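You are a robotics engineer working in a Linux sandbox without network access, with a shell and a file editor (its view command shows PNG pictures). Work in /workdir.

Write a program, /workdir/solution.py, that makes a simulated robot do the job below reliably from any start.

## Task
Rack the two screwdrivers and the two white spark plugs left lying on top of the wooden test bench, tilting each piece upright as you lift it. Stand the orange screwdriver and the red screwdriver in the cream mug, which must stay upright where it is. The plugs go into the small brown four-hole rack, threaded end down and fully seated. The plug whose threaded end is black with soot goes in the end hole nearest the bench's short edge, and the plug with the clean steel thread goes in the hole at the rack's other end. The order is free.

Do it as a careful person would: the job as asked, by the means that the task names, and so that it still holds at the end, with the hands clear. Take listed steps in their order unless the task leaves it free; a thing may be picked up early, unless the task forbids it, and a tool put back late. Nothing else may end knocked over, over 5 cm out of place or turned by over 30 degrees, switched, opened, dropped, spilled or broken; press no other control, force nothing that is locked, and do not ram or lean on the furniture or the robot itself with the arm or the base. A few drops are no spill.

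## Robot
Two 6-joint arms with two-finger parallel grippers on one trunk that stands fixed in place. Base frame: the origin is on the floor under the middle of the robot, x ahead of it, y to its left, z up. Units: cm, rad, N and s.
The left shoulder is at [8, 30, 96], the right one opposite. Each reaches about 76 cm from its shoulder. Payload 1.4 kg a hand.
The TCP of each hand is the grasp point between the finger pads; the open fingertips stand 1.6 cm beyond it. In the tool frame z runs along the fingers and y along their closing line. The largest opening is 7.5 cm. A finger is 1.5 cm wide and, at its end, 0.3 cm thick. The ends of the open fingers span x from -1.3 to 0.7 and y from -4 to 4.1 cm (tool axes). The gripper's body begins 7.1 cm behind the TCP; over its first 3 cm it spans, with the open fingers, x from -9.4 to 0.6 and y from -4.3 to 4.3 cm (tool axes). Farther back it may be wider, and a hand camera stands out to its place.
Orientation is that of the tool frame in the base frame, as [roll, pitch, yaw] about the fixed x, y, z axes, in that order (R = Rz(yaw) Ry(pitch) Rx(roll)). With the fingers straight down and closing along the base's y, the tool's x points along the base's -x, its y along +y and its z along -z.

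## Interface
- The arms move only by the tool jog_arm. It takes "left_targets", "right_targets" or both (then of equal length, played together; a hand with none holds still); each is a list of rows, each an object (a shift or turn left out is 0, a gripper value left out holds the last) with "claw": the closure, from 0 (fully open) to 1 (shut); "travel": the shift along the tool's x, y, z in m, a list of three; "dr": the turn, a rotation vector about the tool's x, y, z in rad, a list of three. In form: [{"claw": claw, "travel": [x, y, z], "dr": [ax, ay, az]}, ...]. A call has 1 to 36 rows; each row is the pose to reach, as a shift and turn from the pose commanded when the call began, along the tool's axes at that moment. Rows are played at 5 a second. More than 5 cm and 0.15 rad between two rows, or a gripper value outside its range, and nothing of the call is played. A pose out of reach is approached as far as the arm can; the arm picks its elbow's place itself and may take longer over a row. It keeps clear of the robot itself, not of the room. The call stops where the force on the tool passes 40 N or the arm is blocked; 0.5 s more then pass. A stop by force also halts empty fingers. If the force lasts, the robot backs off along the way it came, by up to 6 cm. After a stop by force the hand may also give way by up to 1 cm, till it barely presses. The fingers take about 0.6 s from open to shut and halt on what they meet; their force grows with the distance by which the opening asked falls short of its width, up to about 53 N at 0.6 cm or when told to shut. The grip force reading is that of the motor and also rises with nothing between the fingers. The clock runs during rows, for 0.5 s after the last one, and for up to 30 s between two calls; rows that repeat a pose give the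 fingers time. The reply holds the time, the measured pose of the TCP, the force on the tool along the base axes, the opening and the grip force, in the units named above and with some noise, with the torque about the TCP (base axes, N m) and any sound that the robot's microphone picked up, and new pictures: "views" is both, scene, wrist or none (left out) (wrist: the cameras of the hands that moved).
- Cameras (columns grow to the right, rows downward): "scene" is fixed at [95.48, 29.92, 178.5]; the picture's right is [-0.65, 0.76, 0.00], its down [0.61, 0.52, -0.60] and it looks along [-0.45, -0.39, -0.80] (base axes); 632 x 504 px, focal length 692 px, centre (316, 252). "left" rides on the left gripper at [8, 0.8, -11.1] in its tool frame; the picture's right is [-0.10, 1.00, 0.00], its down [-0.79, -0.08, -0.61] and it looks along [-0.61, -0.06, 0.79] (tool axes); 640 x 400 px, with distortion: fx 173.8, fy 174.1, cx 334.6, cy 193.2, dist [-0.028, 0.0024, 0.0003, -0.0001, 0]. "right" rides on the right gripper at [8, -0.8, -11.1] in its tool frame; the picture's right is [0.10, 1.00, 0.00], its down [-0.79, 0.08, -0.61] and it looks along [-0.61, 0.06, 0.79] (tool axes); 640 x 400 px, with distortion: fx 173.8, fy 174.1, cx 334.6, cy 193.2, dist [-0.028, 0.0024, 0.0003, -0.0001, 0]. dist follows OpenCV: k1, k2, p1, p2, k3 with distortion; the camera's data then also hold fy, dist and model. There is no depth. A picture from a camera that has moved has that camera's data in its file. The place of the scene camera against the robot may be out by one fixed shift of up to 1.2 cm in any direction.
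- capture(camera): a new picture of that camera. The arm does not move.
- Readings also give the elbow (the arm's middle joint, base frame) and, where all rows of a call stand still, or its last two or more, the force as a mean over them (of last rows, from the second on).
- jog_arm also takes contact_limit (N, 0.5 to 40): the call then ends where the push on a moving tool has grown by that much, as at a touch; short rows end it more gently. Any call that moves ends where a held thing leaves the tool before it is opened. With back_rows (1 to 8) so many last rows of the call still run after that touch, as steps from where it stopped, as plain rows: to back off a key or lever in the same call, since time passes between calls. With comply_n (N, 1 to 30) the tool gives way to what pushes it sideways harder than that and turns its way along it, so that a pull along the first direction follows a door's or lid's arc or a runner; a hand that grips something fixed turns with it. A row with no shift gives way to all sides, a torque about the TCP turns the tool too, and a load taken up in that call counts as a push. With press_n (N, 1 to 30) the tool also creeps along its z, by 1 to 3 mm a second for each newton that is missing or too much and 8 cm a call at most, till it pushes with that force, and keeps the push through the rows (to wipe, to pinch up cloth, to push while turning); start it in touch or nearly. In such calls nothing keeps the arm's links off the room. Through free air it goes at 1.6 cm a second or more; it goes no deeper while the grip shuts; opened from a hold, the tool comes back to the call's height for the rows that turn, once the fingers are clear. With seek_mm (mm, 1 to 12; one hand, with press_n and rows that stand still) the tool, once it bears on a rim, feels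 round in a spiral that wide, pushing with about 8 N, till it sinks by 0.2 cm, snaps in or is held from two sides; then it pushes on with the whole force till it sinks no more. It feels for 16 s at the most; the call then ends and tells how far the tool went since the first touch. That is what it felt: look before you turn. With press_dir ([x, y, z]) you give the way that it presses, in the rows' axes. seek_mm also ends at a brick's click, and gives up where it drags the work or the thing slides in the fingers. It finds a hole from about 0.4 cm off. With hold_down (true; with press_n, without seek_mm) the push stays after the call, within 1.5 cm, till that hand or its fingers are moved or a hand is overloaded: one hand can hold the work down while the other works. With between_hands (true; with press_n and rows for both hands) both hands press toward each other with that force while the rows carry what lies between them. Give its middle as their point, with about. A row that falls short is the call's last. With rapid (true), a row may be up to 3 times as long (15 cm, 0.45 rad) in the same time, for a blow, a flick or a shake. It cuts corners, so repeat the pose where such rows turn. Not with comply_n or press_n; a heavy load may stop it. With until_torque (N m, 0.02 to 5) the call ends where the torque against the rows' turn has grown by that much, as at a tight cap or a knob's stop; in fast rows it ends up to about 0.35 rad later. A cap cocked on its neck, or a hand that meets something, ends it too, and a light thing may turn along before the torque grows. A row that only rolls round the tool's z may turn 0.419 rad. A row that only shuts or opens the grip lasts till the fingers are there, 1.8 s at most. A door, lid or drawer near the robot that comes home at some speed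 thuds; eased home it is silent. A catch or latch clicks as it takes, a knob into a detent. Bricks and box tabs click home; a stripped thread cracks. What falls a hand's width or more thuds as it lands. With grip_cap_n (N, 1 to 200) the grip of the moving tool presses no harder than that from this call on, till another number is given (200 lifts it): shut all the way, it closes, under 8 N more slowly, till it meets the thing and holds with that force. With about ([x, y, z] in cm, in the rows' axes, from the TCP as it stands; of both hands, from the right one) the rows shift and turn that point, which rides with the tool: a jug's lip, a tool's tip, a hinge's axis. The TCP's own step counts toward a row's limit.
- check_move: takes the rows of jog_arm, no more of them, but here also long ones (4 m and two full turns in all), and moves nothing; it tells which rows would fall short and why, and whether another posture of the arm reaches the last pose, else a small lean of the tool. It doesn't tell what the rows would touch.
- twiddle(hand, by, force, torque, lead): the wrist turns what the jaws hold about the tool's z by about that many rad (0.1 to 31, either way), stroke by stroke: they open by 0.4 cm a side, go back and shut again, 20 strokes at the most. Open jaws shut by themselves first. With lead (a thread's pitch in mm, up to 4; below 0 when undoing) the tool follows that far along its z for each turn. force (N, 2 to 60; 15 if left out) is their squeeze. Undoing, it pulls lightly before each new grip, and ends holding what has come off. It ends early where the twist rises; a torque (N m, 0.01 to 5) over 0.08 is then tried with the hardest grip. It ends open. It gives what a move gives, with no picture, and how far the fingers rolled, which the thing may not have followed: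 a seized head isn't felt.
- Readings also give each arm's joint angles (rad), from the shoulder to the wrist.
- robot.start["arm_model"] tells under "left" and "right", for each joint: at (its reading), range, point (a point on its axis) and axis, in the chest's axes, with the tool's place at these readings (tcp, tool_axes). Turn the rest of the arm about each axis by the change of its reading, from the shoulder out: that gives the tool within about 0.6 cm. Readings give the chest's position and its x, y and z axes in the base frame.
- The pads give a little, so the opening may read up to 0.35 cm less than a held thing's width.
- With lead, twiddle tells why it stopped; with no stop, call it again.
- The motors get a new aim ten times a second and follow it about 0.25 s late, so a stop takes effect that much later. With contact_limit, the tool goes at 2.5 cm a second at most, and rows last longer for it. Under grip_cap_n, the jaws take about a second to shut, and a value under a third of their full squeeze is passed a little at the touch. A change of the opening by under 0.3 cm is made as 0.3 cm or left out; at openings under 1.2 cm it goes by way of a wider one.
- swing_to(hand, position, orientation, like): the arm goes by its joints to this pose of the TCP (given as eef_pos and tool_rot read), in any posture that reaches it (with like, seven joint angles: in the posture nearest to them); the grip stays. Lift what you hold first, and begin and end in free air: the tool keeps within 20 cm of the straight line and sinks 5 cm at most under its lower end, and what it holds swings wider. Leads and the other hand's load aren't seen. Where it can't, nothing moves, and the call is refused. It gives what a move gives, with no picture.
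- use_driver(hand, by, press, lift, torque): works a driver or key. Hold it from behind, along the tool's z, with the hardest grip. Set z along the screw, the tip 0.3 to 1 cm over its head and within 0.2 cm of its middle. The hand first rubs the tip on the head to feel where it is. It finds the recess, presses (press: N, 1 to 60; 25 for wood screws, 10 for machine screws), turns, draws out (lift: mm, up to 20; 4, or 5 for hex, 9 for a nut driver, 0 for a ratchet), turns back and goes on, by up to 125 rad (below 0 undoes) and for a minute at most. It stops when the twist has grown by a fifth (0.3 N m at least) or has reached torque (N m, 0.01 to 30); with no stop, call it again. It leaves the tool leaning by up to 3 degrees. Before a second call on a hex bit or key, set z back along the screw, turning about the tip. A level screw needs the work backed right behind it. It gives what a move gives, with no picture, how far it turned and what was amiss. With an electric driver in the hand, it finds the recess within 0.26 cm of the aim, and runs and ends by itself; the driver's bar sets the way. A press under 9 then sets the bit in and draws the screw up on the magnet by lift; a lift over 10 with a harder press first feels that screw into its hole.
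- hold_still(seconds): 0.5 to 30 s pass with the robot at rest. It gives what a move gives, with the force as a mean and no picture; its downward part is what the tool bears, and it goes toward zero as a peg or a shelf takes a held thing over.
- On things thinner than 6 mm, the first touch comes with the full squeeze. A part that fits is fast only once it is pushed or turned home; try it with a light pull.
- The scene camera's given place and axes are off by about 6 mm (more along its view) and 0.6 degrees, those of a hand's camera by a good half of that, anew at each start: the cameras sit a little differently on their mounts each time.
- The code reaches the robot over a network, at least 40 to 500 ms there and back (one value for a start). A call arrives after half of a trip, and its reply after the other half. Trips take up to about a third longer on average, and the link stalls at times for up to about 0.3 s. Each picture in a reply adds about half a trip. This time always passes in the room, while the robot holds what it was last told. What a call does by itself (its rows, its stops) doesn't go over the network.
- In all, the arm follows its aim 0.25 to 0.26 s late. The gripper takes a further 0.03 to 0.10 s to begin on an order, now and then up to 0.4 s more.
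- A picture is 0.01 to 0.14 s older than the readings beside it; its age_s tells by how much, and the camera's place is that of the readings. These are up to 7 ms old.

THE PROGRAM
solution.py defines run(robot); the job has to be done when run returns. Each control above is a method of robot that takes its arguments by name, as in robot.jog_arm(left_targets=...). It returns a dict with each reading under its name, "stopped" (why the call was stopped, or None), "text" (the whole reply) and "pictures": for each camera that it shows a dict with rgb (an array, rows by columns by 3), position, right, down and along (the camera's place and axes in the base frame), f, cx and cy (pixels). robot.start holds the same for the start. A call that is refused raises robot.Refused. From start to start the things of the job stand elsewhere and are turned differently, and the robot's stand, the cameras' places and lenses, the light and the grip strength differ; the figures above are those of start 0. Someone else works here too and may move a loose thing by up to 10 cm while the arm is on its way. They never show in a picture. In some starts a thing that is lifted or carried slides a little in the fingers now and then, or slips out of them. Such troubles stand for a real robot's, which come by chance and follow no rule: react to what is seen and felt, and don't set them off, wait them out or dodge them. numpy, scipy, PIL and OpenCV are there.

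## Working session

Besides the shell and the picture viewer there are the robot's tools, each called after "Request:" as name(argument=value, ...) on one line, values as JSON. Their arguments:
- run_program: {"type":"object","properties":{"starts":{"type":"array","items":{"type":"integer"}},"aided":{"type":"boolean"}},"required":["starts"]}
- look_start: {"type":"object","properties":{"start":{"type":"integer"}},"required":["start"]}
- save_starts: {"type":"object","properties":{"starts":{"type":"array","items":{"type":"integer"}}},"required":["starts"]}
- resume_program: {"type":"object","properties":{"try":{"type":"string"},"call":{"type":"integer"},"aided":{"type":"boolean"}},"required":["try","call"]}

Start 0 reads:
time: 0.0
left_eef_pos: [30.68, 30.01, 88.66]
left_tool_rot: [-3.133, 0.007, -3.142]
left_force: [0.3, 0.0, 0.2]
left_wrist_torque: [-0.03, 0.0, 0.0]
left_grip_width: 7.51
left_grip_force: 0.1
left_joint angles: [-0.005, 0.134, 0.0, 2.061, 0.939, 1.562, -0.005]
left_elbow: [11.5, 30.0, 122.23]
right_eef_pos: [39.96, -30.06, 88.56]
right_tool_rot: [3.135, 0.012, -3.14]
right_force: [0.0, 0.5, -0.2]
right_wrist_torque: [-0.02, -0.02, 0.0]
right_grip_width: 7.51
right_grip_force: 0.1
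right_joint angles: [-0.003, 0.464, 0.0, 1.625, 1.038, 1.564, -0.005]
right_elbow: [19.81, -30.1, 119.59]
chest position: [-0.01, 0.01, 96.01]
chest axes: [[1.0, 0.0, 0.0], [0.0, 1.0, 0.0], [0.0, 0.0, 1.0]]
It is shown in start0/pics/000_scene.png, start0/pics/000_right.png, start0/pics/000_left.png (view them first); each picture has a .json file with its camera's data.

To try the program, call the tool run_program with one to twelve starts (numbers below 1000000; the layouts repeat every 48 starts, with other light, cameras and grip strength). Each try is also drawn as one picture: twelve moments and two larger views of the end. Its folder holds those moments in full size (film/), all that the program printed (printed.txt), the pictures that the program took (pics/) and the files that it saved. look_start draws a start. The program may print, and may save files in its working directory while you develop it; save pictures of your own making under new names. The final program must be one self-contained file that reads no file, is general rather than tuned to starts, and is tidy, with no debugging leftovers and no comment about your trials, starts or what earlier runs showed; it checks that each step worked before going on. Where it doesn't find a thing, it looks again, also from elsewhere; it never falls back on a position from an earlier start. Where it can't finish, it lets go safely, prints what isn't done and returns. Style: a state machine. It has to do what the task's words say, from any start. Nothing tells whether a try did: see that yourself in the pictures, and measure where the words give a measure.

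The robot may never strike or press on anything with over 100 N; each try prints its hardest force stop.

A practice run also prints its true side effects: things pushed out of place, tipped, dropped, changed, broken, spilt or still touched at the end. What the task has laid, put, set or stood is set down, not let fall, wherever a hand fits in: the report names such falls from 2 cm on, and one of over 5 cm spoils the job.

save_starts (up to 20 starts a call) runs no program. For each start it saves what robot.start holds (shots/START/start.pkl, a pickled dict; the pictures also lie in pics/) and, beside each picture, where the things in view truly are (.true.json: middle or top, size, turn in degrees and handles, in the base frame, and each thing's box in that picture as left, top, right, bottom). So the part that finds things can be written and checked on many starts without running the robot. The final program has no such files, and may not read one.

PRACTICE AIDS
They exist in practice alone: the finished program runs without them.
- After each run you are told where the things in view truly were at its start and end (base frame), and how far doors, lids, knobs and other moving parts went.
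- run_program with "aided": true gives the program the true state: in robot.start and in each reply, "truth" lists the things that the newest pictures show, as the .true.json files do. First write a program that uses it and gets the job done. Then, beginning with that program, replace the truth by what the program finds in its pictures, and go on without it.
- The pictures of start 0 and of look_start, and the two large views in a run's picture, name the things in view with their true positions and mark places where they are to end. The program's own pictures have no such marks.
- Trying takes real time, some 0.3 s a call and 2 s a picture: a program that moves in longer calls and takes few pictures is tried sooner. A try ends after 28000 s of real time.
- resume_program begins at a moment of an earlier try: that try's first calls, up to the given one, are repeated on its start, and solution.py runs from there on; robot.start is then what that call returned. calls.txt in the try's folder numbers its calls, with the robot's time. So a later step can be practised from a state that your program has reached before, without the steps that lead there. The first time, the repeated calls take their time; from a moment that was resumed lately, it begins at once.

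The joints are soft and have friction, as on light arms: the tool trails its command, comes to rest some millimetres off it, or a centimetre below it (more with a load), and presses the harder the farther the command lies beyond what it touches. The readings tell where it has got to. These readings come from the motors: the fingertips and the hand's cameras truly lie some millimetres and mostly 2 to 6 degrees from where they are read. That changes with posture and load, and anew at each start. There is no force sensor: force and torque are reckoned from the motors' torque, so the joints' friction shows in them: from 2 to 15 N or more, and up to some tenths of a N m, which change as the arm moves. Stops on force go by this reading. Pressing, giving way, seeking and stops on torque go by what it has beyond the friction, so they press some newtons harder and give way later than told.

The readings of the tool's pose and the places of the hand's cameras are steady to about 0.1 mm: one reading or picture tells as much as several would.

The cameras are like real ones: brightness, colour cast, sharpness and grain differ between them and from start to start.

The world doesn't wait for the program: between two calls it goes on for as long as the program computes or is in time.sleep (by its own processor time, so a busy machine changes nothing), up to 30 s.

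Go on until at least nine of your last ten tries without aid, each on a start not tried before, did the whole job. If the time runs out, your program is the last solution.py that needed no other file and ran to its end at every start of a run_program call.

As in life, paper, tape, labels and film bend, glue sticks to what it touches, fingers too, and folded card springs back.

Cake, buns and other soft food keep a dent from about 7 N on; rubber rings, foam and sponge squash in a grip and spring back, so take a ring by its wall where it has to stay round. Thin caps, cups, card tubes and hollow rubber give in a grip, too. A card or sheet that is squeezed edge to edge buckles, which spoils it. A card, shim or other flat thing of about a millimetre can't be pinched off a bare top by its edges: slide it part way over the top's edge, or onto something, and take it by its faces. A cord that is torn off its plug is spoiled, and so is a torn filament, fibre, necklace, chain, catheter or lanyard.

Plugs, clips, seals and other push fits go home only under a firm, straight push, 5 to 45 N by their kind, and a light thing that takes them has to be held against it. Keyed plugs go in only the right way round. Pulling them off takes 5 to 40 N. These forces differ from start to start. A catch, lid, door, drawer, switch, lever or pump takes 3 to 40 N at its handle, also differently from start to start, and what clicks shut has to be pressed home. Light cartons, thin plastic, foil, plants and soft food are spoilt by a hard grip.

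```bash
cd /workdir; ls -laR . | head -50; nproc; free -g; python3 -c "import numpy, scipy, cv2, PIL; print(numpy.__version__, scipy.__version__, cv2.__version__, PIL.__version__)"; python3 --version; pip list 2>/dev/null
```

```text
.:
total 16
drwxr-xr-x  4 agent agent 4096 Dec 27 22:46 .
drwxr-xr-x 22 root  root  4096 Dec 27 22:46 ..
drwxr-xr-x  2 agent agent 4096 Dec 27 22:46 pics
drwxr-xr-x  3 agent agent 4096 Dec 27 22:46 start0

./pics:
total 8
drwxr-xr-x 2 agent agent 4096 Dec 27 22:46 .
drwxr-xr-x 4 agent agent 4096 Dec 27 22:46 ..

./start0:
total 12
drwxr-xr-x 3 agent agent 4096 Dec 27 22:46 .
drwxr-xr-x 4 agent agent 4096 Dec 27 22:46 ..
drwxr-xr-x 2 agent agent 4096 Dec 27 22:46 pics

./start0/pics:
total 1188
drwxr-xr-x 2 agent agent   4096 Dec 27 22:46 .
drwxr-xr-x 3 agent agent   4096 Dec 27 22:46 ..
-rw-r--r-- 1 agent agent    273 Jan  1  1970 000_left.json
-rw-r--r-- 1 agent agent 310118 Jan  1  1970 000_left.png
-rw-r--r-- 1 agent agent    273 Jan  1  1970 000_right.json
-rw-r--r-- 1 agent agent 391514 Jan  1  1970 000_right.png
-rw-r--r-- 1 agent agent    195 Jan  1  1970 000_scene.json
-rw-r--r-- 1 agent agent 490260 Jan  1  1970 000_scene.png
2
               total        used        free      shared  buff/cache   available
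Mem:               3           0           3           0           0           3
Swap:              0           0           0
2.3.5 1.16.1 4.12.0 12.3.0
Python 3.13.15
```

View /workdir/start0/pics/000_scene.png

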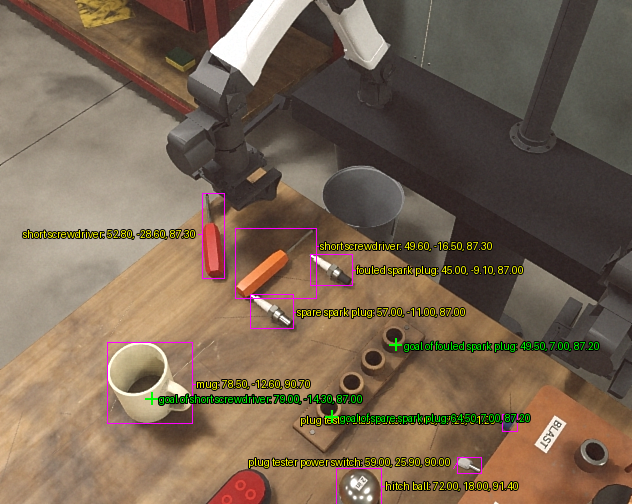

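View /workdir/start0/pics/000_right.png

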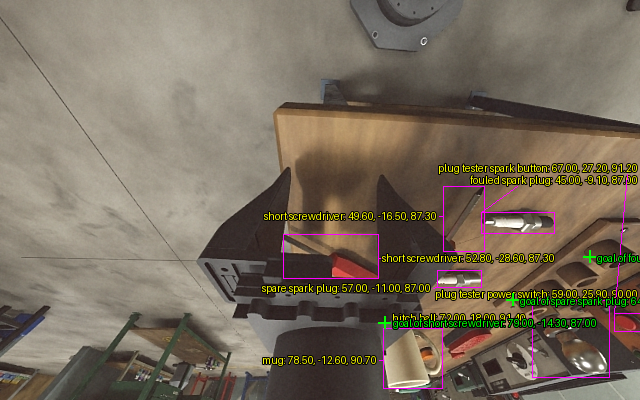

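View /workdir/start0/pics/000_left.png

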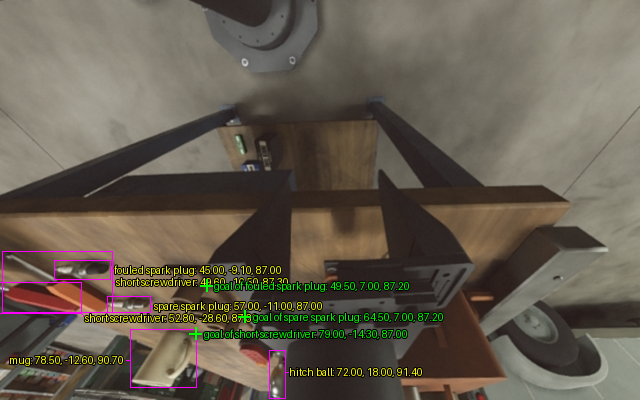

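Request:
save_starts(starts=[0,1,2,3,4,5,6,7,8,9,10,11,12,13,14,15,16,17,18,19])

```text
shots/0: start.pkl, pics/000_scene.true.json, pics/000_right.true.json, pics/000_left.true.json
shots/1: start.pkl, pics/000_scene.true.json, pics/000_right.true.json, pics/000_left.true.json
shots/2: start.pkl, pics/000_scene.true.json, pics/000_right.true.json, pics/000_left.true.json
shots/3: start.pkl, pics/000_scene.true.json, pics/000_right.true.json, pics/000_left.true.json
shots/4: start.pkl, pics/000_scene.true.json, pics/000_right.true.json, pics/000_left.true.json
shots/5: start.pkl, pics/000_scene.true.json, pics/000_right.true.json, pics/000_left.true.json
shots/6: start.pkl, pics/000_scene.true.json, pics/000_right.true.json, pics/000_left.true.json
shots/7: start.pkl, pics/000_scene.true.json, pics/000_right.true.json, pics/000_left.true.json
shots/8: start.pkl, pics/000_scene.true.json, pics/000_right.true.json, pics/000_left.true.json
shots/9: start.pkl, pics/000_scene.true.json, pics/000_right.true.json, pics/000_left.true.json
shots/10: start.pkl, pics/000_scene.true.json, pics/000_right.true.json, pics/000_left.true.json
shots/11: start.pkl, pics/000_scene.true.json, pics/000_right.true.json, pics/000_left.true.json
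shots/12: start.pkl, pics/000_scene.true.json, pics/000_right.true.json, pics/000_left.true.json
shots/13: start.pkl, pics/000_scene.true.json, pics/000_right.true.json, pics/000_left.true.json
shots/14: start.pkl, pics/000_scene.true.json, pics/000_right.true.json, pics/000_left.true.json
shots/15: start.pkl, pics/000_scene.true.json, pics/000_right.true.json, pics/000_left.true.json
shots/16: start.pkl, pics/000_scene.true.json, pics/000_right.true.json, pics/000_left.true.json
shots/17: start.pkl, pics/000_scene.true.json, pics/000_right.true.json, pics/000_left.true.json
shots/18: start.pkl, pics/000_scene.true.json, pics/000_right.true.json, pics/000_left.true.json
shots/19: start.pkl, pics/000_scene.true.json, pics/000_right.true.json, pics/000_left.true.json
```

```bash
cd /workdir; cat start0/pics/*.json; ls -R shots | head -40; ls pics | head
```

```text
{"position": [22.56, 30.85, 99.69], "right": [0.0978, 0.9952, -0.0056], "down": [0.783, -0.0734, 0.6176], "along": [0.6143, -0.0648, -0.7865], "f": 173.8, "cx": 334.6, "cy": 193.2, "fy": 174.1, "dist": [-0.028, 0.0024, 0.0003, -0.0001, 0], "model": "radial", "age_s": 0.09}{"position": [31.82, -30.96, 99.52], "right": [-0.0996, 0.995, 0.0077], "down": [0.7797, 0.0732, 0.6219], "along": [0.6182, 0.0679, -0.7831], "f": 173.8, "cx": 334.6, "cy": 193.2, "fy": 174.1, "dist": [-0.028, 0.0024, 0.0003, -0.0001, 0], "model": "radial", "age_s": 0.111}{"position": [95.48, 29.92, 178.5], "right": [-0.6518, 0.7584, 0.0], "down": [0.6086, 0.5231, -0.5967], "along": [-0.4525, -0.3889, -0.8025], "f": 692.4, "cx": 316.0, "cy": 252.0, "age_s": 0.101}shots:
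0
1
10
11
12
13
14
15
16
17
18
19
2
3
4
5
6
7
8
9

shots/0:
pics
start.pkl

shots/0/pics:
000_left.json
000_left.png
000_left.true.json
000_right.json
000_right.png
000_right.true.json
000_scene.json
000_scene.png
000_scene.true.json

shots/1:
pics
start.pkl
```

```bash
cd /workdir; cat shots/0/pics/000_scene.true.json; echo; cat shots/0/pics/000_right.true.json; echo; python3 -c "
import pickle
d=pickle.load(open('shots/0/start.pkl','rb'))
for k,v in d.items():
    if k=='pictures':
        for c,p in v.items(): print(c,{a:(b if a!='rgb' else b.shape) for a,b in p.items()})
    else: print(k,':',v)
"
```

```text
{"time_s": 0.0, "things": [{"name": "spare spark plug", "centre": [57.0, -11.0, 87.0], "size": [2.4, 2.0, 8.2], "yaw": 1.0, "tilt": 90, "foot_top_z": [86.0, 88.0], "box": [250, 294, 293, 328]}, {"name": "fourth plug rack hole", "top": [64.5, 7.0, 87.2], "size": [2.5, 2.5], "yaw": 0.0}, {"name": "short screwdriver", "centre": [49.6, -16.5, 87.3], "size": [3.0, 17.0, 2.6], "yaw": 88.0, "tilt": 0, "foot_top_z": [86.0, 88.6], "box": [235, 228, 316, 298]}, {"name": "mug", "centre": [78.5, -12.6, 90.7], "size": [11.6, 7.8, 9.5], "yaw": 107.0, "tilt": 0, "foot_top_z": [86.0, 95.5], "handles": [[77.0, -7.4, 91.5]], "box": [107, 342, 192, 423]}, {"name": "short screwdriver", "centre": [52.8, -28.6, 87.3], "size": [3.0, 17.0, 2.6], "yaw": 140.0, "tilt": 0, "foot_top_z": [86.0, 88.6], "box": [202, 193, 224, 278]}, {"name": "fouled spark plug", "centre": [45.0, -9.1, 87.0], "size": [2.4, 2.0, 8.2], "yaw": 0.0, "tilt": 90, "foot_top_z": [86.0, 88.0], "box": [310, 254, 352, 285]}, {"name": "first plug rack hole", "top": [49.5, 7.0, 87.2], "size": [2.5, 2.5], "yaw": 0.0}, {"name": "plug tester blast button", "centre": [51.0, 27.2, 91.2], "handles": [[51.0, 26.6, 91.2]], "moves":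 "slides", "axis": [0.0, 1.0, 0.0], "now": -0.0, "shut_open": [0.0, 0.5], "box": [502, 414, 517, 431]}, {"name": "plug tester power switch", "centre": [59.0, 25.9, 90.0], "handles": [[59.0, 25.5, 89.8]], "moves": "turns", "axis": [-1.0, 0.0, 0.0], "pivot": [59.0, 28.0, 91.0], "now": -0.0, "shut_open": [0.0, 50.0], "box": [457, 457, 481, 473]}, {"name": "plug tester spark button", "centre": [67.0, 27.2, 91.2], "handles": [[67.0, 26.6, 91.2]], "moves": "slides", "axis": [0.0, 1.0, 0.0], "now": -0.0, "shut_open": [0.0, 0.5]}, {"name": "hitch ball", "centre": [72.0, 18.0, 91.4], "size": [5.6, 5.6, 10.8], "yaw": 0.0, "tilt": 0, "foot_top_z": [86.0, 96.8], "box": [336, 468, 381, 504]}]}
{"time_s": 0.0, "things": [{"name": "spare spark plug", "centre": [57.0, -11.0, 87.0], "size": [2.4, 2.0, 8.2], "yaw": 1.0, "tilt": 90, "foot_top_z": [86.0, 88.0], "box": [437, 270, 481, 287]}, {"name": "fourth plug rack hole", "top": [64.5, 7.0, 87.2], "size": [2.5, 2.5], "yaw": 0.0}, {"name": "short screwdriver", "centre": [49.6, -16.5, 87.3], "size": [3.0, 17.0, 2.6], "yaw": 88.0, "tilt": 0, "foot_top_z": [86.0, 88.6], "box": [443, 186, 484, 251]}, {"name": "mug", "centre": [78.5, -12.6, 90.7], "size": [11.6, 7.8, 9.5], "yaw": 107.0, "tilt": 0, "foot_top_z": [86.0, 95.5], "handles": [[77.0, -7.4, 91.5]], "box": [383, 328, 442, 388]}, {"name": "short screwdriver", "centre": [52.8, -28.6, 87.3], "size": [3.0, 17.0, 2.6], "yaw": 140.0, "tilt": 0, "foot_top_z": [86.0, 88.6], "box": [283, 234, 378, 278]}, {"name": "fouled spark plug", "centre": [45.0, -9.1, 87.0], "size": [2.4, 2.0, 8.2], "yaw": 0.0, "tilt": 90, "foot_top_z": [86.0, 88.0], "box": [481, 212, 554, 233]}, {"name": "first plug rack hole", "top": [49.5, 7.0, 87.2], "size": [2.5, 2.5], "yaw": 0.0}, {"name": "plug tester blast button",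 "centre": [51.0, 27.2, 91.2], "handles": [[51.0, 26.6, 91.2]], "moves": "slides", "axis": [0.0, 1.0, 0.0], "now": -0.0, "shut_open": [0.0, 0.5]}, {"name": "plug tester power switch", "centre": [59.0, 25.9, 90.0], "handles": [[59.0, 25.5, 89.8]], "moves": "turns", "axis": [-1.0, 0.0, 0.0], "pivot": [59.0, 28.0, 91.0], "now": -0.0, "shut_open": [0.0, 50.0], "box": [646, 289, 670, 302]}, {"name": "plug tester spark button", "centre": [67.0, 27.2, 91.2], "handles": [[67.0, 26.6, 91.2]], "moves": "slides", "axis": [0.0, 1.0, 0.0], "now": -0.0, "shut_open": [0.0, 0.5], "box": [614, 313, 640, 331]}, {"name": "hitch ball", "centre": [72.0, 18.0, 91.4], "size": [5.6, 5.6, 10.8], "yaw": 0.0, "tilt": 0, "foot_top_z": [86.0, 96.8], "box": [532, 300, 609, 377]}]}
stopped : None
text : time: 0.0
left_eef_pos: [30.68, 30.01, 88.66]
left_tool_rot: [-3.133, 0.007, -3.142]
left_force: [0.3, 0.0, 0.2]
left_wrist_torque: [-0.03, 0.0, 0.0]
left_grip_width: 7.51
left_grip_force: 0.1
left_joint angles: [-0.005, 0.134, 0.0, 2.061, 0.939, 1.562, -0.005]
left_elbow: [11.5, 30.0, 122.23]
right_eef_pos: [39.96, -30.06, 88.56]
right_tool_rot: [3.135, 0.012, -3.14]
right_force: [0.0, 0.5, -0.2]
right_wrist_torque: [-0.02, -0.02, 0.0]
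right_grip_width: 7.51
right_grip_force: 0.1
right_joint angles: [-0.003, 0.464, 0.0, 1.625, 1.038, 1.564, -0.005]
right_elbow: [19.81, -30.1, 119.59]
chest position: [-0.01, 0.01, 96.01]
chest axes: [[1.0, 0.0, 0.0], [0.0, 1.0, 0.0], [0.0, 0.0, 1.0]]
time : 0.0
left_eef_pos : [30.68, 30.01, 88.66]
left_tool_rot : [-3.133, 0.007, -3.142]
left_force : [0.3, 0.0, 0.2]
left_wrist_torque : [-0.03, 0.0, 0.0]
left_grip_width : 7.51
left_grip_force : 0.1
left_joint angles : [-0.005, 0.134, 0.0, 2.061, 0.939, 1.562, -0.005]
left_elbow : [11.5, 30.0, 122.23]
right_eef_pos : [39.96, -30.06, 88.56]
right_tool_rot : [3.135, 0.012, -3.14]
right_force : [0.0, 0.5, -0.2]
right_wrist_torque : [-0.02, -0.02, 0.0]
right_grip_width : 7.51
right_grip_force : 0.1
right_joint angles : [-0.003, 0.464, 0.0, 1.625, 1.038, 1.564, -0.005]
right_elbow : [19.81, -30.1, 119.59]
chest position : [-0.01, 0.01, 96.01]
chest axes : [[1.0, 0.0, 0.0], [0.0, 1.0, 0.0], [0.0, 0.0, 1.0]]
scene {'position': array([ 95.48,  29.92, 178.5 ]), 'right': array([-0.6518,  0.7584,  0.    ]), 'down': array([ 0.6086,  0.5231, -0.5967]), 'along': array([-0.4525, -0.3889, -0.8025]), 'f': 692.4, 'cx': 316.0, 'cy': 252.0, 'age_s': 0.101, 'rgb': (504, 632, 3)}
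right {'position': array([ 31.82, -30.96,  99.52]), 'right': array([-0.0996,  0.995 ,  0.0077]), 'down': array([0.7797, 0.0732, 0.6219]), 'along': array([ 0.6182,  0.0679, -0.7831]), 'f': 173.8, 'cx': 334.6, 'cy': 193.2, 'fy': 174.1, 'dist': array([-0.028 ,  0.0024,  0.0003, -0.0001,  0.    ]), 'model': 'radial', 'age_s': 0.111, 'rgb': (400, 640, 3)}
left {'position': array([22.56, 30.85, 99.69]), 'right': array([ 0.0978,  0.9952, -0.0056]), 'down': array([ 0.783 , -0.0734,  0.6176]), 'along': array([ 0.6143, -0.0648, -0.7865]), 'f': 173.8, 'cx': 334.6, 'cy': 193.2, 'fy': 174.1, 'dist': array([-0.028 ,  0.0024,  0.0003, -0.0001,  0.    ]), 'model': 'radial', 'age_s': 0.09, 'rgb': (400, 640, 3)}
arm_model : {'left': {'at': [-0.00524, 0.13474, 0.0, 2.06123, 0.93846, 1.56224, -0.00541], 'range': [[-2.58309, 3.01942], [-1.53589, 2.05949], [0.0, 0.0], [0.03491, 3.05433], [-1.53589, 1.53589], [0.03491, 3.10669], [-2.05949, 2.05949]], 'point': [[6.0, 30.0, -4.09], [8.0, 30.01, 0.0], [8.0, 30.01, 0.0], [11.55, 30.03, 26.16], [34.92, 30.15, 16.69], [38.93, 30.17, 9.31], [35.0, 30.12, 5.76]], 'axis': [[0.0, 0.0, -1.0], [-0.0053, 1.0, 0.0], [0.0, 0.0, 0.0], [-0.0053, 1.0, 0.0], [-0.0053, 1.0, 0.0], [1.0, 0.0053, 0.0071], [-0.0071, 0.0085, 0.9999]], 'slides': [False, False, False, False, False, False, False], 'tcp': [30.69, 30.01, -7.37], 'tool_axes': [[-1.0, 0.0001, -0.0071], [0.0002, 1.0, -0.0085], [0.0071, -0.0085, -0.9999]]}, 'right': {'at': [-0.00436, 0.46443, 0.0, 1.6256, 1.03917, 1.56347, -0.00611], 'range': [[-2.58309, 3.01942], [-1.53589, 2.05949], [0.0, 0.0], [0.03491, 3.05433], [-1.53589, 1.53589], [0.03491, 3.10669], [-2.05949, 2.05949]], 'point': [[6.0, -30.0, -4.09], [8.0, -30.01, 0.0], [8.0, -30.01, 0.0], [19.82, -30.06, 23.6], [44.07, -30.16, 16.66], [48.11, -30.18,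 9.31], [44.21, -30.14, 5.73]], 'axis': [[0.0, 0.0, 1.0], [0.0043, 1.0, 0.0], [0.0, 0.0, 0.0], [0.0043, 1.0, 0.0], [0.0043, 1.0, 0.0], [-0.9999, 0.0043, -0.0124], [0.0124, 0.0072, -0.9999]], 'slides': [False, False, False, False, False, False, False], 'tcp': [39.97, -30.05, -7.43], 'tool_axes': [[-0.9999, -0.0017, -0.0124], [-0.0018, 1.0, 0.0072], [0.0124, 0.0072, -0.9999]]}}
```

Request:
save_starts(starts=[20,21,22,23,24,25,26,27,28,29,30,31,32,33,34,35])

```text
shots/20: start.pkl, pics/000_scene.true.json, pics/000_right.true.json, pics/000_left.true.json
shots/21: start.pkl, pics/000_scene.true.json, pics/000_right.true.json, pics/000_left.true.json
shots/22: start.pkl, pics/000_scene.true.json, pics/000_right.true.json, pics/000_left.true.json
shots/23: start.pkl, pics/000_scene.true.json, pics/000_right.true.json, pics/000_left.true.json
shots/24: start.pkl, pics/000_scene.true.json, pics/000_right.true.json, pics/000_left.true.json
shots/25: start.pkl, pics/000_scene.true.json, pics/000_right.true.json, pics/000_left.true.json
shots/26: start.pkl, pics/000_scene.true.json, pics/000_right.true.json, pics/000_left.true.json
shots/27: start.pkl, pics/000_scene.true.json, pics/000_right.true.json, pics/000_left.true.json
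shots/28: start.pkl, pics/000_scene.true.json, pics/000_right.true.json, pics/000_left.true.json
shots/29: start.pkl, pics/000_scene.true.json, pics/000_right.true.json, pics/000_left.true.json
shots/30: start.pkl, pics/000_scene.true.json, pics/000_right.true.json, pics/000_left.true.json
shots/31: start.pkl, pics/000_scene.true.json, pics/000_right.true.json, pics/000_left.true.json
shots/32: start.pkl, pics/000_scene.true.json, pics/000_right.true.json, pics/000_left.true.json
shots/33: start.pkl, pics/000_scene.true.json, pics/000_right.true.json, pics/000_left.true.json
shots/34: start.pkl, pics/000_scene.true.json, pics/000_right.true.json, pics/000_left.true.json
shots/35: start.pkl, pics/000_scene.true.json, pics/000_right.true.json, pics/000_left.true.json
```

```bash
cd /workdir; mkdir -p dev; cat > dev/mont.py <<'E'
import sys, cv2, numpy as np
def mont(files, out, cols=3, scale=1.0, labels=None):
    ims=[cv2.imread(f) if isinstance(f,str) else f for f in files]
    ims=[cv2.resize(i,None,fx=scale,fy=scale,interpolation=cv2.INTER_AREA if scale<1 else cv2.INTER_CUBIC) for i in ims]
    h=max(i.shape[0] for i in ims); w=max(i.shape[1] for i in ims)
    rows=(len(ims)+cols-1)//cols
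    M=np.zeros((rows*h,cols*w,3),np.uint8)
    for k,i in enumerate(ims):
        i=i.copy()
        lab=labels[k] if labels else (files[k][-28:] if isinstance(files[k],str) else str(k))
        cv2.putText(i,lab,(3,13),0,0.45,(0,255,255),1)
        M[k//cols*h:k//cols*h+i.shape[0],k%cols*w:k%cols*w+i.shape[1]]=i
    cv2.imwrite(out,M)
if __name__=='__main__':
    mont(sys.argv[4:],sys.argv[1],int(sys.argv[2]),float(sys.argv[3]))
E
python3 dev/mont.py dev/m1.png 3 1 shots/{0..8}/pics/000_scene.png
python3 - <<'E'
import json,pickle,numpy as np
for s in range(36):
    d=pickle.load(open(f'shots/{s}/start.pkl','rb'))
    T={}
    for c in ['scene','left','right']:
        for t in json.load(open(f'shots/{s}/pics/000_{c}.true.json'))['things']:
            T[(t['name'],tuple(t.get('centre',t.get('top'))))]=t
    o=[]
    for (n,c),t in sorted(T.items()):
        if 'tester' in n: continue
        o.append(f"{n.split()[0][:4]}({c[0]:.0f},{c[1]:.0f},{c[2]:.1f}|{t.get('yaw',0):.0f})")
    print(s,' '.join(o))
E
```

```text
0 firs(50,7,87.2|0) foul(45,-9,87.0|0) four(64,7,87.2|0) hitc(72,18,91.4|0) mug(78,-13,90.7|107) shor(50,-16,87.3|88) shor(53,-29,87.3|140) spar(57,-11,87.0|1)
1 firs(50,17,87.2|0) foul(45,1,87.0|0) four(64,17,87.2|0) hitc(72,28,91.4|0) mug(74,-10,90.7|-136) shor(50,-6,87.3|88) shor(55,-20,87.3|113) spar(57,-1,87.0|1) test(70,-4,73.8|0)
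2 firs(54,17,87.2|0) foul(50,1,87.0|0) four(70,17,87.2|0) hitc(77,28,91.4|0) mug(75,-16,90.7|-82) shor(55,-6,87.3|88) shor(58,-18,87.3|22) spar(62,-1,87.0|1)
3 firs(50,17,87.2|0) foul(45,1,87.0|0) four(64,17,87.2|0) hitc(72,28,91.4|0) mug(67,6,90.7|-70) shor(50,-6,87.3|88) shor(58,-14,87.3|-76) spar(57,-1,87.0|1) test(70,-4,73.8|0)
4 firs(50,12,87.2|0) foul(45,-4,87.0|0) four(64,12,87.2|0) hitc(72,23,91.4|0) mug(71,-4,90.7|132) shor(50,-12,87.3|88) shor(58,-24,87.3|-78) spar(57,-6,87.0|1) test(70,-9,63.3|0) test(70,-9,73.8|0)
5 firs(50,-3,87.2|0) foul(45,-19,87.0|0) four(64,-3,87.2|0) mug(83,-18,90.7|66) shor(50,-26,87.3|88) shor(57,-40,87.3|118) spar(57,-21,87.0|1)
6 firs(50,17,87.2|0) foul(45,1,87.0|0) four(64,17,87.2|0) hitc(72,28,91.4|0) mug(77,-13,90.7|98) shor(50,-6,87.3|88) shor(56,-13,87.3|92) spar(57,-1,87.0|1) test(70,-4,73.8|0)
7 firs(50,17,87.2|0) foul(45,1,87.0|0) four(64,17,87.2|0) hitc(72,28,91.4|0) mug(69,2,90.7|168) shor(50,-6,87.3|88) shor(57,-18,87.3|-21) spar(57,-1,87.0|1) test(70,-4,73.8|0)
8 firs(54,17,87.2|0) foul(50,1,87.0|0) four(70,17,87.2|0) hitc(77,28,91.4|0) mug(76,-0,90.7|69) shor(55,-6,87.3|88) shor(57,-18,87.3|91) spar(62,-1,87.0|1)
9 firs(50,17,87.2|0) foul(45,1,87.0|0) four(64,17,87.2|0) hitc(72,28,91.4|0) mug(75,-6,90.7|155) shor(50,-6,87.3|88) shor(54,-19,87.3|84) spar(57,-1,87.0|1) test(70,-4,73.8|0)
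10 firs(50,12,87.2|0) foul(45,-4,87.0|0) four(64,12,87.2|0) hitc(72,23,91.4|0) mug(71,-21,90.7|155) shor(50,-12,87.3|88) shor(52,-20,87.3|90) spar(57,-6,87.0|1) test(70,-9,63.3|0) test(70,-9,73.8|0)
11 firs(54,17,87.2|0) foul(50,1,87.0|0) four(70,17,87.2|0) hitc(77,28,91.4|0) mug(74,-4,90.7|3) shor(55,-6,87.3|88) shor(62,-16,87.3|-121) spar(62,-1,87.0|1)
12 firs(50,17,87.2|0) foul(45,1,87.0|0) four(64,17,87.2|0) hitc(72,28,91.4|0) mug(78,-2,90.7|-42) shor(50,-6,87.3|88) shor(53,-18,87.3|135) spar(57,-1,87.0|1) test(70,-4,73.8|0)
13 firs(54,17,87.2|0) foul(50,1,87.0|0) four(70,17,87.2|0) hitc(77,28,91.4|0) mug(74,5,90.7|100) shor(55,-6,87.3|88) shor(59,-18,87.3|147) spar(62,-1,87.0|1)
14 firs(50,17,87.2|0) foul(45,1,87.0|0) four(64,17,87.2|0) hitc(72,28,91.4|0) mug(73,-19,90.7|-165) shor(51,-6,87.3|-173) shor(56,-22,87.3|97) spar(57,-1,87.0|0) test(70,-4,73.8|0)
15 firs(50,17,87.2|0) foul(45,1,87.0|0) four(64,17,87.2|0) hitc(72,28,91.4|0) mug(67,7,90.7|69) shor(50,-6,87.3|88) shor(61,-18,87.3|-61) spar(57,-1,87.0|1) test(70,-4,73.8|0)
16 firs(50,17,87.2|0) foul(45,1,87.0|0) four(64,17,87.2|0) hitc(72,28,91.4|0) mug(80,-15,90.7|-80) shor(48,-9,87.3|89) shor(53,-21,87.3|108) spar(57,-1,87.0|0) test(70,-4,73.8|0)
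17 firs(50,12,87.2|0) foul(45,-4,87.0|0) four(64,12,87.2|0) hitc(72,23,91.4|0) mug(71,-16,90.7|-136) shor(50,-12,87.3|88) shor(52,-23,87.3|68) spar(57,-6,87.0|1) test(70,-9,63.3|0)
18 firs(50,12,87.2|0) foul(45,-4,87.0|0) four(64,12,87.2|0) hitc(72,23,91.4|0) mug(75,-4,90.7|4) shor(50,-12,87.3|88) shor(52,-20,87.3|90) spar(57,-6,87.0|1) test(70,-9,63.3|0)
19 firs(50,17,87.2|0) foul(45,1,87.0|0) four(64,17,87.2|0) hitc(72,28,91.4|0) mug(81,4,90.7|-10) shor(50,-6,87.3|88) shor(62,-18,87.3|-117) spar(57,-1,87.0|1) test(70,-4,73.8|0)
20 firs(54,12,87.2|0) foul(50,-4,87.0|0) four(70,12,87.2|0) hitc(77,23,91.4|0) mug(78,-9,90.7|-16) shor(55,-4,87.3|9) shor(61,-24,87.3|40) spar(62,-6,87.0|0)
21 firs(50,12,87.2|0) foul(45,-4,87.0|0) four(64,12,87.2|0) hitc(72,23,91.4|0) mug(68,-20,90.7|-96) shor(50,-12,87.3|88) shor(53,-24,87.3|152) spar(57,-6,87.0|1) test(70,-9,63.3|0)
22 firs(50,12,87.2|0) foul(45,-4,87.0|0) four(64,12,87.2|0) hitc(72,23,91.4|0) mug(76,-11,90.7|-61) shor(47,-14,87.3|89) shor(56,-22,87.3|-115) spar(57,-6,87.0|0) test(70,-9,63.3|0)
23 firs(50,7,87.2|0) foul(45,-9,87.0|0) four(64,7,87.2|0) hitc(72,18,91.4|0) mug(80,-8,90.7|70) shor(50,-16,87.3|88) shor(57,-28,87.3|-148) spar(57,-11,87.0|1) test(70,-14,63.3|0) test(70,-14,73.8|0)
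24 firs(50,12,87.2|0) foul(45,-4,87.0|0) four(64,12,87.2|0) hitc(72,23,91.4|0) mug(68,1,90.7|176) shor(50,-12,87.3|88) shor(54,-22,87.3|135) spar(57,-6,87.0|1) test(70,-9,63.3|0)
25 firs(50,7,87.2|0) foul(45,-9,87.0|0) four(64,7,87.2|0) hitc(72,18,91.4|0) mug(78,-13,90.7|-94) shor(50,-16,87.3|88) shor(56,-28,87.3|-168) spar(57,-11,87.0|1) test(70,-14,63.3|0) test(70,-14,73.8|0)
26 firs(50,-3,87.2|0) foul(45,-19,87.0|0) four(64,-3,87.2|0) mug(82,-16,90.7|46) shor(50,-26,87.3|88) shor(57,-37,87.3|-48) spar(57,-21,87.0|1) test(70,-24,73.8|0)
27 firs(50,12,87.2|0) foul(45,-4,87.0|0) four(64,12,87.2|0) hitc(72,23,91.4|0) mug(66,-4,90.7|-112) shor(50,-12,87.3|88) shor(54,-26,87.3|96) spar(57,-6,87.0|1) test(70,-9,63.3|0)
28 firs(54,17,87.2|0) foul(50,1,87.0|0) four(70,17,87.2|0) hitc(77,28,91.4|0) mug(75,4,90.7|-89) shor(55,-6,87.3|88) shor(65,-19,87.3|-26) spar(62,-1,87.0|1)
29 firs(50,7,87.2|0) foul(45,-9,87.0|0) four(64,7,87.2|0) hitc(72,18,91.4|0) mug(80,-14,90.7|-100) shor(50,-16,87.3|88) shor(52,-25,87.3|90) spar(57,-11,87.0|1)
30 firs(54,17,87.2|0) foul(50,1,87.0|0) four(70,17,87.2|0) hitc(77,28,91.4|0) mug(75,4,90.7|-143) shor(55,-6,87.3|88) shor(59,-20,87.3|124) spar(62,-1,87.0|1)
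31 firs(50,-3,87.2|0) foul(45,-19,87.0|0) four(64,-3,87.2|0) mug(84,-20,90.7|-33) shor(50,-26,87.3|88) shor(56,-37,87.3|135) spar(57,-21,87.0|1)
32 firs(50,-3,87.2|0) foul(45,-19,87.0|0) four(64,-3,87.2|0) mug(80,-25,90.7|-175) shor(50,-26,87.3|88) shor(55,-38,87.3|95) spar(57,-21,87.0|1)
33 firs(50,17,87.2|0) foul(45,1,87.0|0) four(64,17,87.2|0) hitc(72,28,91.4|0) mug(72,5,90.7|102) shor(50,-6,87.3|88) shor(54,-17,87.3|49) spar(57,-1,87.0|1) test(70,-4,73.8|0)
34 firs(50,17,87.2|0) foul(45,1,87.0|0) four(64,17,87.2|0) hitc(72,28,91.4|0) mug(76,1,90.7|-6) shor(50,-6,87.3|88) shor(57,-17,87.3|124) spar(57,-1,87.0|1) test(70,-4,73.8|0)
35 firs(50,-3,87.2|0) foul(45,-19,87.0|0) four(64,-3,87.2|0) mug(84,-22,90.7|7) shor(50,-26,87.3|88) shor(56,-38,87.3|150) spar(57,-21,87.0|1)
```

View /workdir/dev/m1.png

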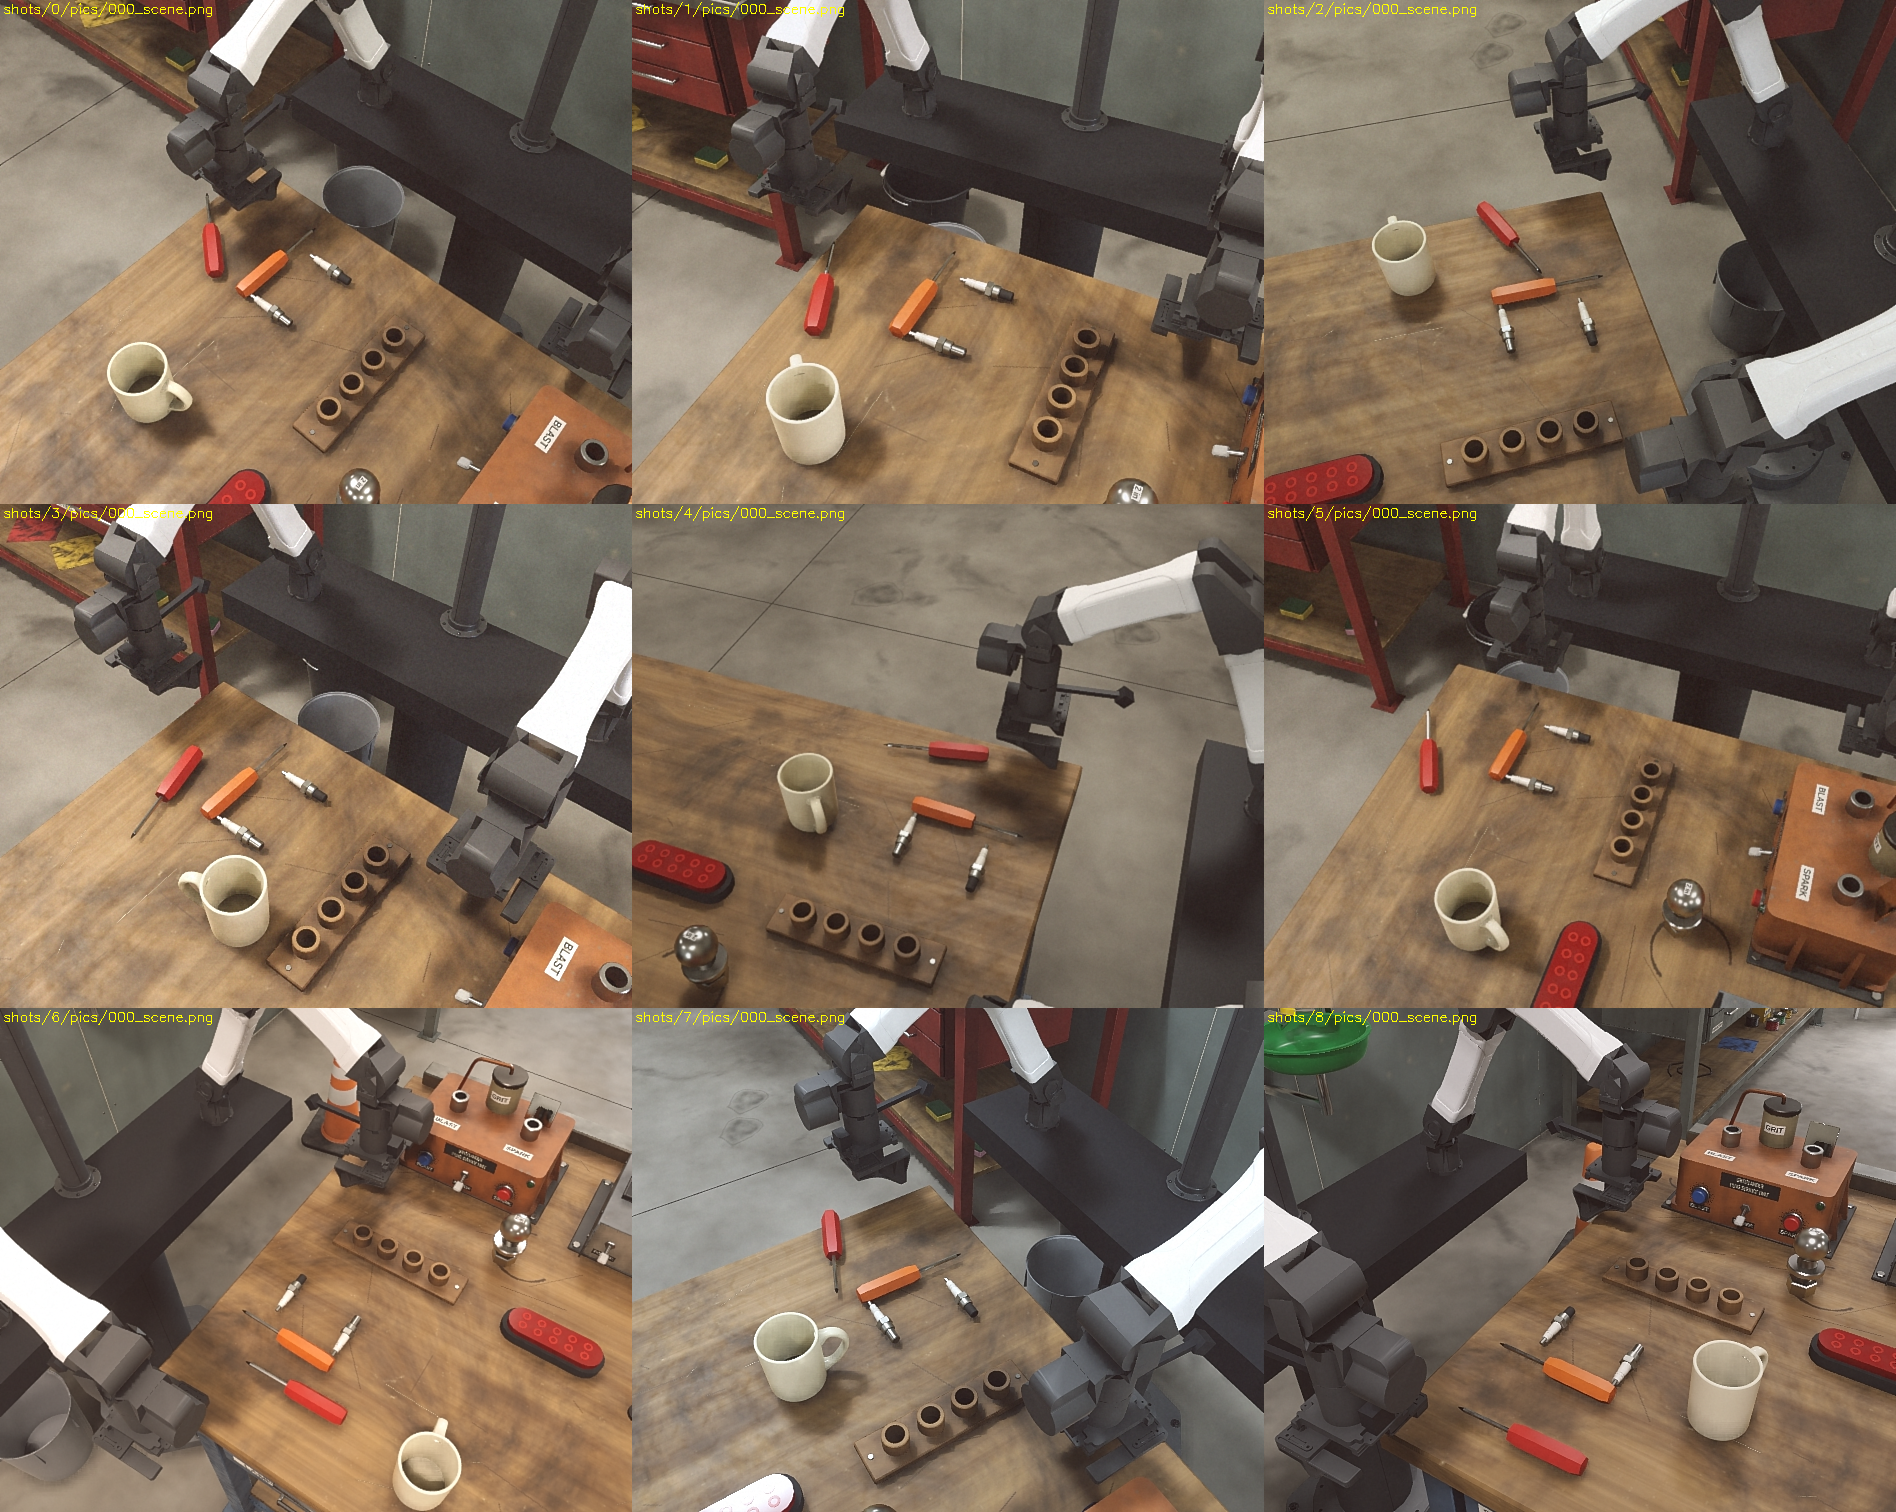

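```bash
cd /workdir; python3 dev/mont.py dev/m2.png 3 1 shots/{9..17}/pics/000_scene.png; python3 dev/mont.py dev/m3.png 4 0.75 shots/{18..35}/pics/000_scene.png
python3 - <<'E'
import json,pickle,numpy as np
for s in range(36):
    d=pickle.load(open(f'shots/{s}/start.pkl','rb'))
    p=d['pictures']
    print(s,p['scene']['position'],round(p['scene']['f']),p['scene']['rgb'].shape[:2],p['right']['f'],p['right']['cx'],p['right']['cy'],p['right']['rgb'].shape[:2],d['left_eef_pos'],d['right_eef_pos'],d['chest position'][2], list(p['scene'].keys())[7:] if s<1 else '')
E
```

```text
0 [ 95.48  29.92 178.5 ] 692 (504, 632) 173.8 334.6 193.2 (400, 640) [30.68, 30.01, 88.66] [39.96, -30.06, 88.56] 96.01 ['age_s', 'rgb']
1 [109.22  26.25 160.19] 692 (504, 632) 173.8 334.6 193.2 (400, 640) [39.68, 29.95, 88.49] [39.69, -30.17, 88.42] 96.02 
2 [ 64.73  49.65 171.82] 645 (504, 632) 173.8 334.6 193.2 (400, 640) [39.75, 29.91, 88.69] [39.83, -30.03, 88.57] 95.99 
3 [ 89.87  39.32 164.  ] 646 (504, 632) 173.8 334.6 193.2 (400, 640) [39.91, 29.92, 88.62] [39.77, -30.3, 88.46] 96.0 
4 [ 30.48  52.34 170.67] 692 (504, 632) 173.8 334.6 193.2 (400, 640) [30.5, 29.85, 88.54] [39.8, -30.24, 88.5] 96.0 
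5 [117.15   9.19 177.09] 692 (504, 632) 173.8 334.6 193.2 (400, 640) [30.59, 30.04, 88.41] [30.32, -30.01, 88.43] 95.99 
6 [ 78.47 -42.23 172.45] 603 (504, 632) 173.8 334.6 193.2 (400, 640) [39.67, 30.22, 88.57] [39.65, -29.75, 88.46] 96.01 
7 [ 78.24  52.34 161.55] 643 (504, 632) 173.8 334.6 193.2 (400, 640) [39.91, 29.73, 88.59] [39.79, -30.28, 88.43] 95.99 
8 [ 89.06 -60.5  152.77] 692 (504, 632) 173.8 334.6 193.2 (400, 640) [39.79, 30.06, 88.46] [39.68, -30.08, 88.43] 96.01 
9 [ 95.2  -55.68 149.62] 692 (504, 632) 173.8 334.6 193.2 (400, 640) [39.85, 29.74, 88.54] [39.74, -30.2, 88.42] 96.0 
10 [ 28.28  60.59 162.21] 647 (504, 632) 173.8 334.6 193.2 (400, 640) [30.2, 30.12, 88.73] [39.71, -30.18, 88.5] 95.99 
11 [ 73.89  64.82 154.32] 662 (504, 632) 173.8 334.6 193.2 (400, 640) [39.81, 30.1, 88.68] [39.88, -30.02, 88.57] 95.98 
12 [ 99.52  31.63 168.7 ] 612 (504, 632) 173.8 334.6 193.2 (400, 640) [39.77, 30.11, 88.65] [40.02, -29.93, 88.65] 95.99 
13 [ 95.27 -32.33 170.79] 692 (504, 632) 173.8 334.6 193.2 (400, 640) [39.87, 30.08, 88.55] [39.76, -30.28, 88.41] 96.01 
14 [107.89 -21.1  162.  ] 580 (504, 632) 173.8 334.6 193.2 (400, 640) [39.76, 29.99, 88.59] [39.81, -29.79, 88.51] 96.0 
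15 [ 90.47 -38.2  164.06] 622 (504, 632) 173.8 334.6 193.2 (400, 640) [39.86, 30.05, 88.92] [39.85, -29.75, 88.47] 96.0 
16 [ 87.34 -45.46 167.22] 574 (504, 632) 173.8 334.6 193.2 (400, 640) [39.65, 29.72, 88.64] [39.77, -29.99, 88.54] 95.98 
17 [ 14.59  48.54 166.09] 456 (504, 632) 173.8 334.6 193.2 (400, 640) [30.64, 30.01, 88.66] [39.92, -30.17, 88.55] 95.99 
18 [121.61  19.09 154.64] 692 (504, 632) 173.8 334.6 193.2 (400, 640) [30.34, 29.91, 88.53] [39.75, -29.73, 88.53] 96.01 
19 [ 84.31  54.41 162.34] 665 (504, 632) 173.8 334.6 193.2 (400, 640) [39.93, 29.7, 88.55] [39.71, -30.28, 88.43] 96.01 
20 [ 35.64  51.54 169.34] 692 (504, 632) 173.8 334.6 193.2 (400, 640) [39.73, 30.26, 88.65] [39.7, -30.04, 88.57] 96.0 
21 [ 45.75  69.13 153.27] 671 (504, 632) 173.8 334.6 193.2 (400, 640) [30.76, 29.83, 88.58] [39.63, -30.07, 88.53] 96.01 
22 [ 19.87  51.63 167.16] 473 (504, 632) 173.8 334.6 193.2 (400, 640) [30.63, 29.78, 88.41] [39.86, -30.15, 88.53] 96.02 
23 [ 58.52 -55.65 178.84] 663 (504, 632) 173.8 334.6 193.2 (400, 640) [30.83, 30.04, 88.57] [39.93, -29.72, 88.58] 95.99 
24 [ 99.65  53.   149.27] 692 (504, 632) 173.8 334.6 193.2 (400, 640) [30.42, 30.22, 88.72] [39.78, -30.04, 88.53] 96.02 
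25 [ 93.08 -67.6  154.27] 691 (504, 632) 173.8 334.6 193.2 (400, 640) [30.24, 30.23, 88.87] [39.45, -30.06, 88.57] 95.99 
26 [ 90.1  -81.92 151.22] 692 (504, 632) 173.8 334.6 193.2 (400, 640) [30.6, 30.0, 88.52] [30.81, -30.02, 88.48] 96.01 
27 [ 45.4   61.41 163.56] 692 (504, 632) 173.8 334.6 193.2 (400, 640) [30.54, 30.21, 88.66] [39.89, -30.03, 88.6] 96.0 
28 [ 25.47 -40.53 173.  ] 648 (504, 632) 173.8 334.6 193.2 (400, 640) [39.8, 29.96, 88.53] [39.68, -30.3, 88.44] 96.01 
29 [ 54.81  53.45 175.14] 692 (504, 632) 173.8 334.6 193.2 (400, 640) [30.71, 29.78, 88.58] [39.58, -30.09, 88.53] 96.0 
30 [ 84.   -40.79 173.46] 686 (504, 632) 173.8 334.6 193.2 (400, 640) [39.96, 30.04, 88.51] [39.78, -30.11, 88.46] 95.99 
31 [145.58  58.27 174.91] 692 (504, 632) 173.8 334.6 193.2 (400, 640) [30.68, 29.97, 88.61] [30.83, -30.25, 88.48] 96.02 
32 [ 77.58 -76.81 159.45] 686 (504, 632) 173.8 334.6 193.2 (400, 640) [30.65, 29.77, 88.52] [30.6, -30.0, 88.44] 95.99 
33 [ 89.61 -50.84 156.66] 692 (504, 632) 173.8 334.6 193.2 (400, 640) [39.85, 30.24, 88.54] [39.78, -29.87, 88.46] 96.0 
34 [112.22  18.89 160.71] 656 (504, 632) 173.8 334.6 193.2 (400, 640) [39.67, 30.08, 88.49] [39.73, -30.27, 88.4] 96.0 
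35 [112.63  -3.85 183.78] 655 (504, 632) 173.8 334.6 193.2 (400, 640) [30.61, 29.78, 88.43] [30.55, -29.97, 88.4] 96.0 
```

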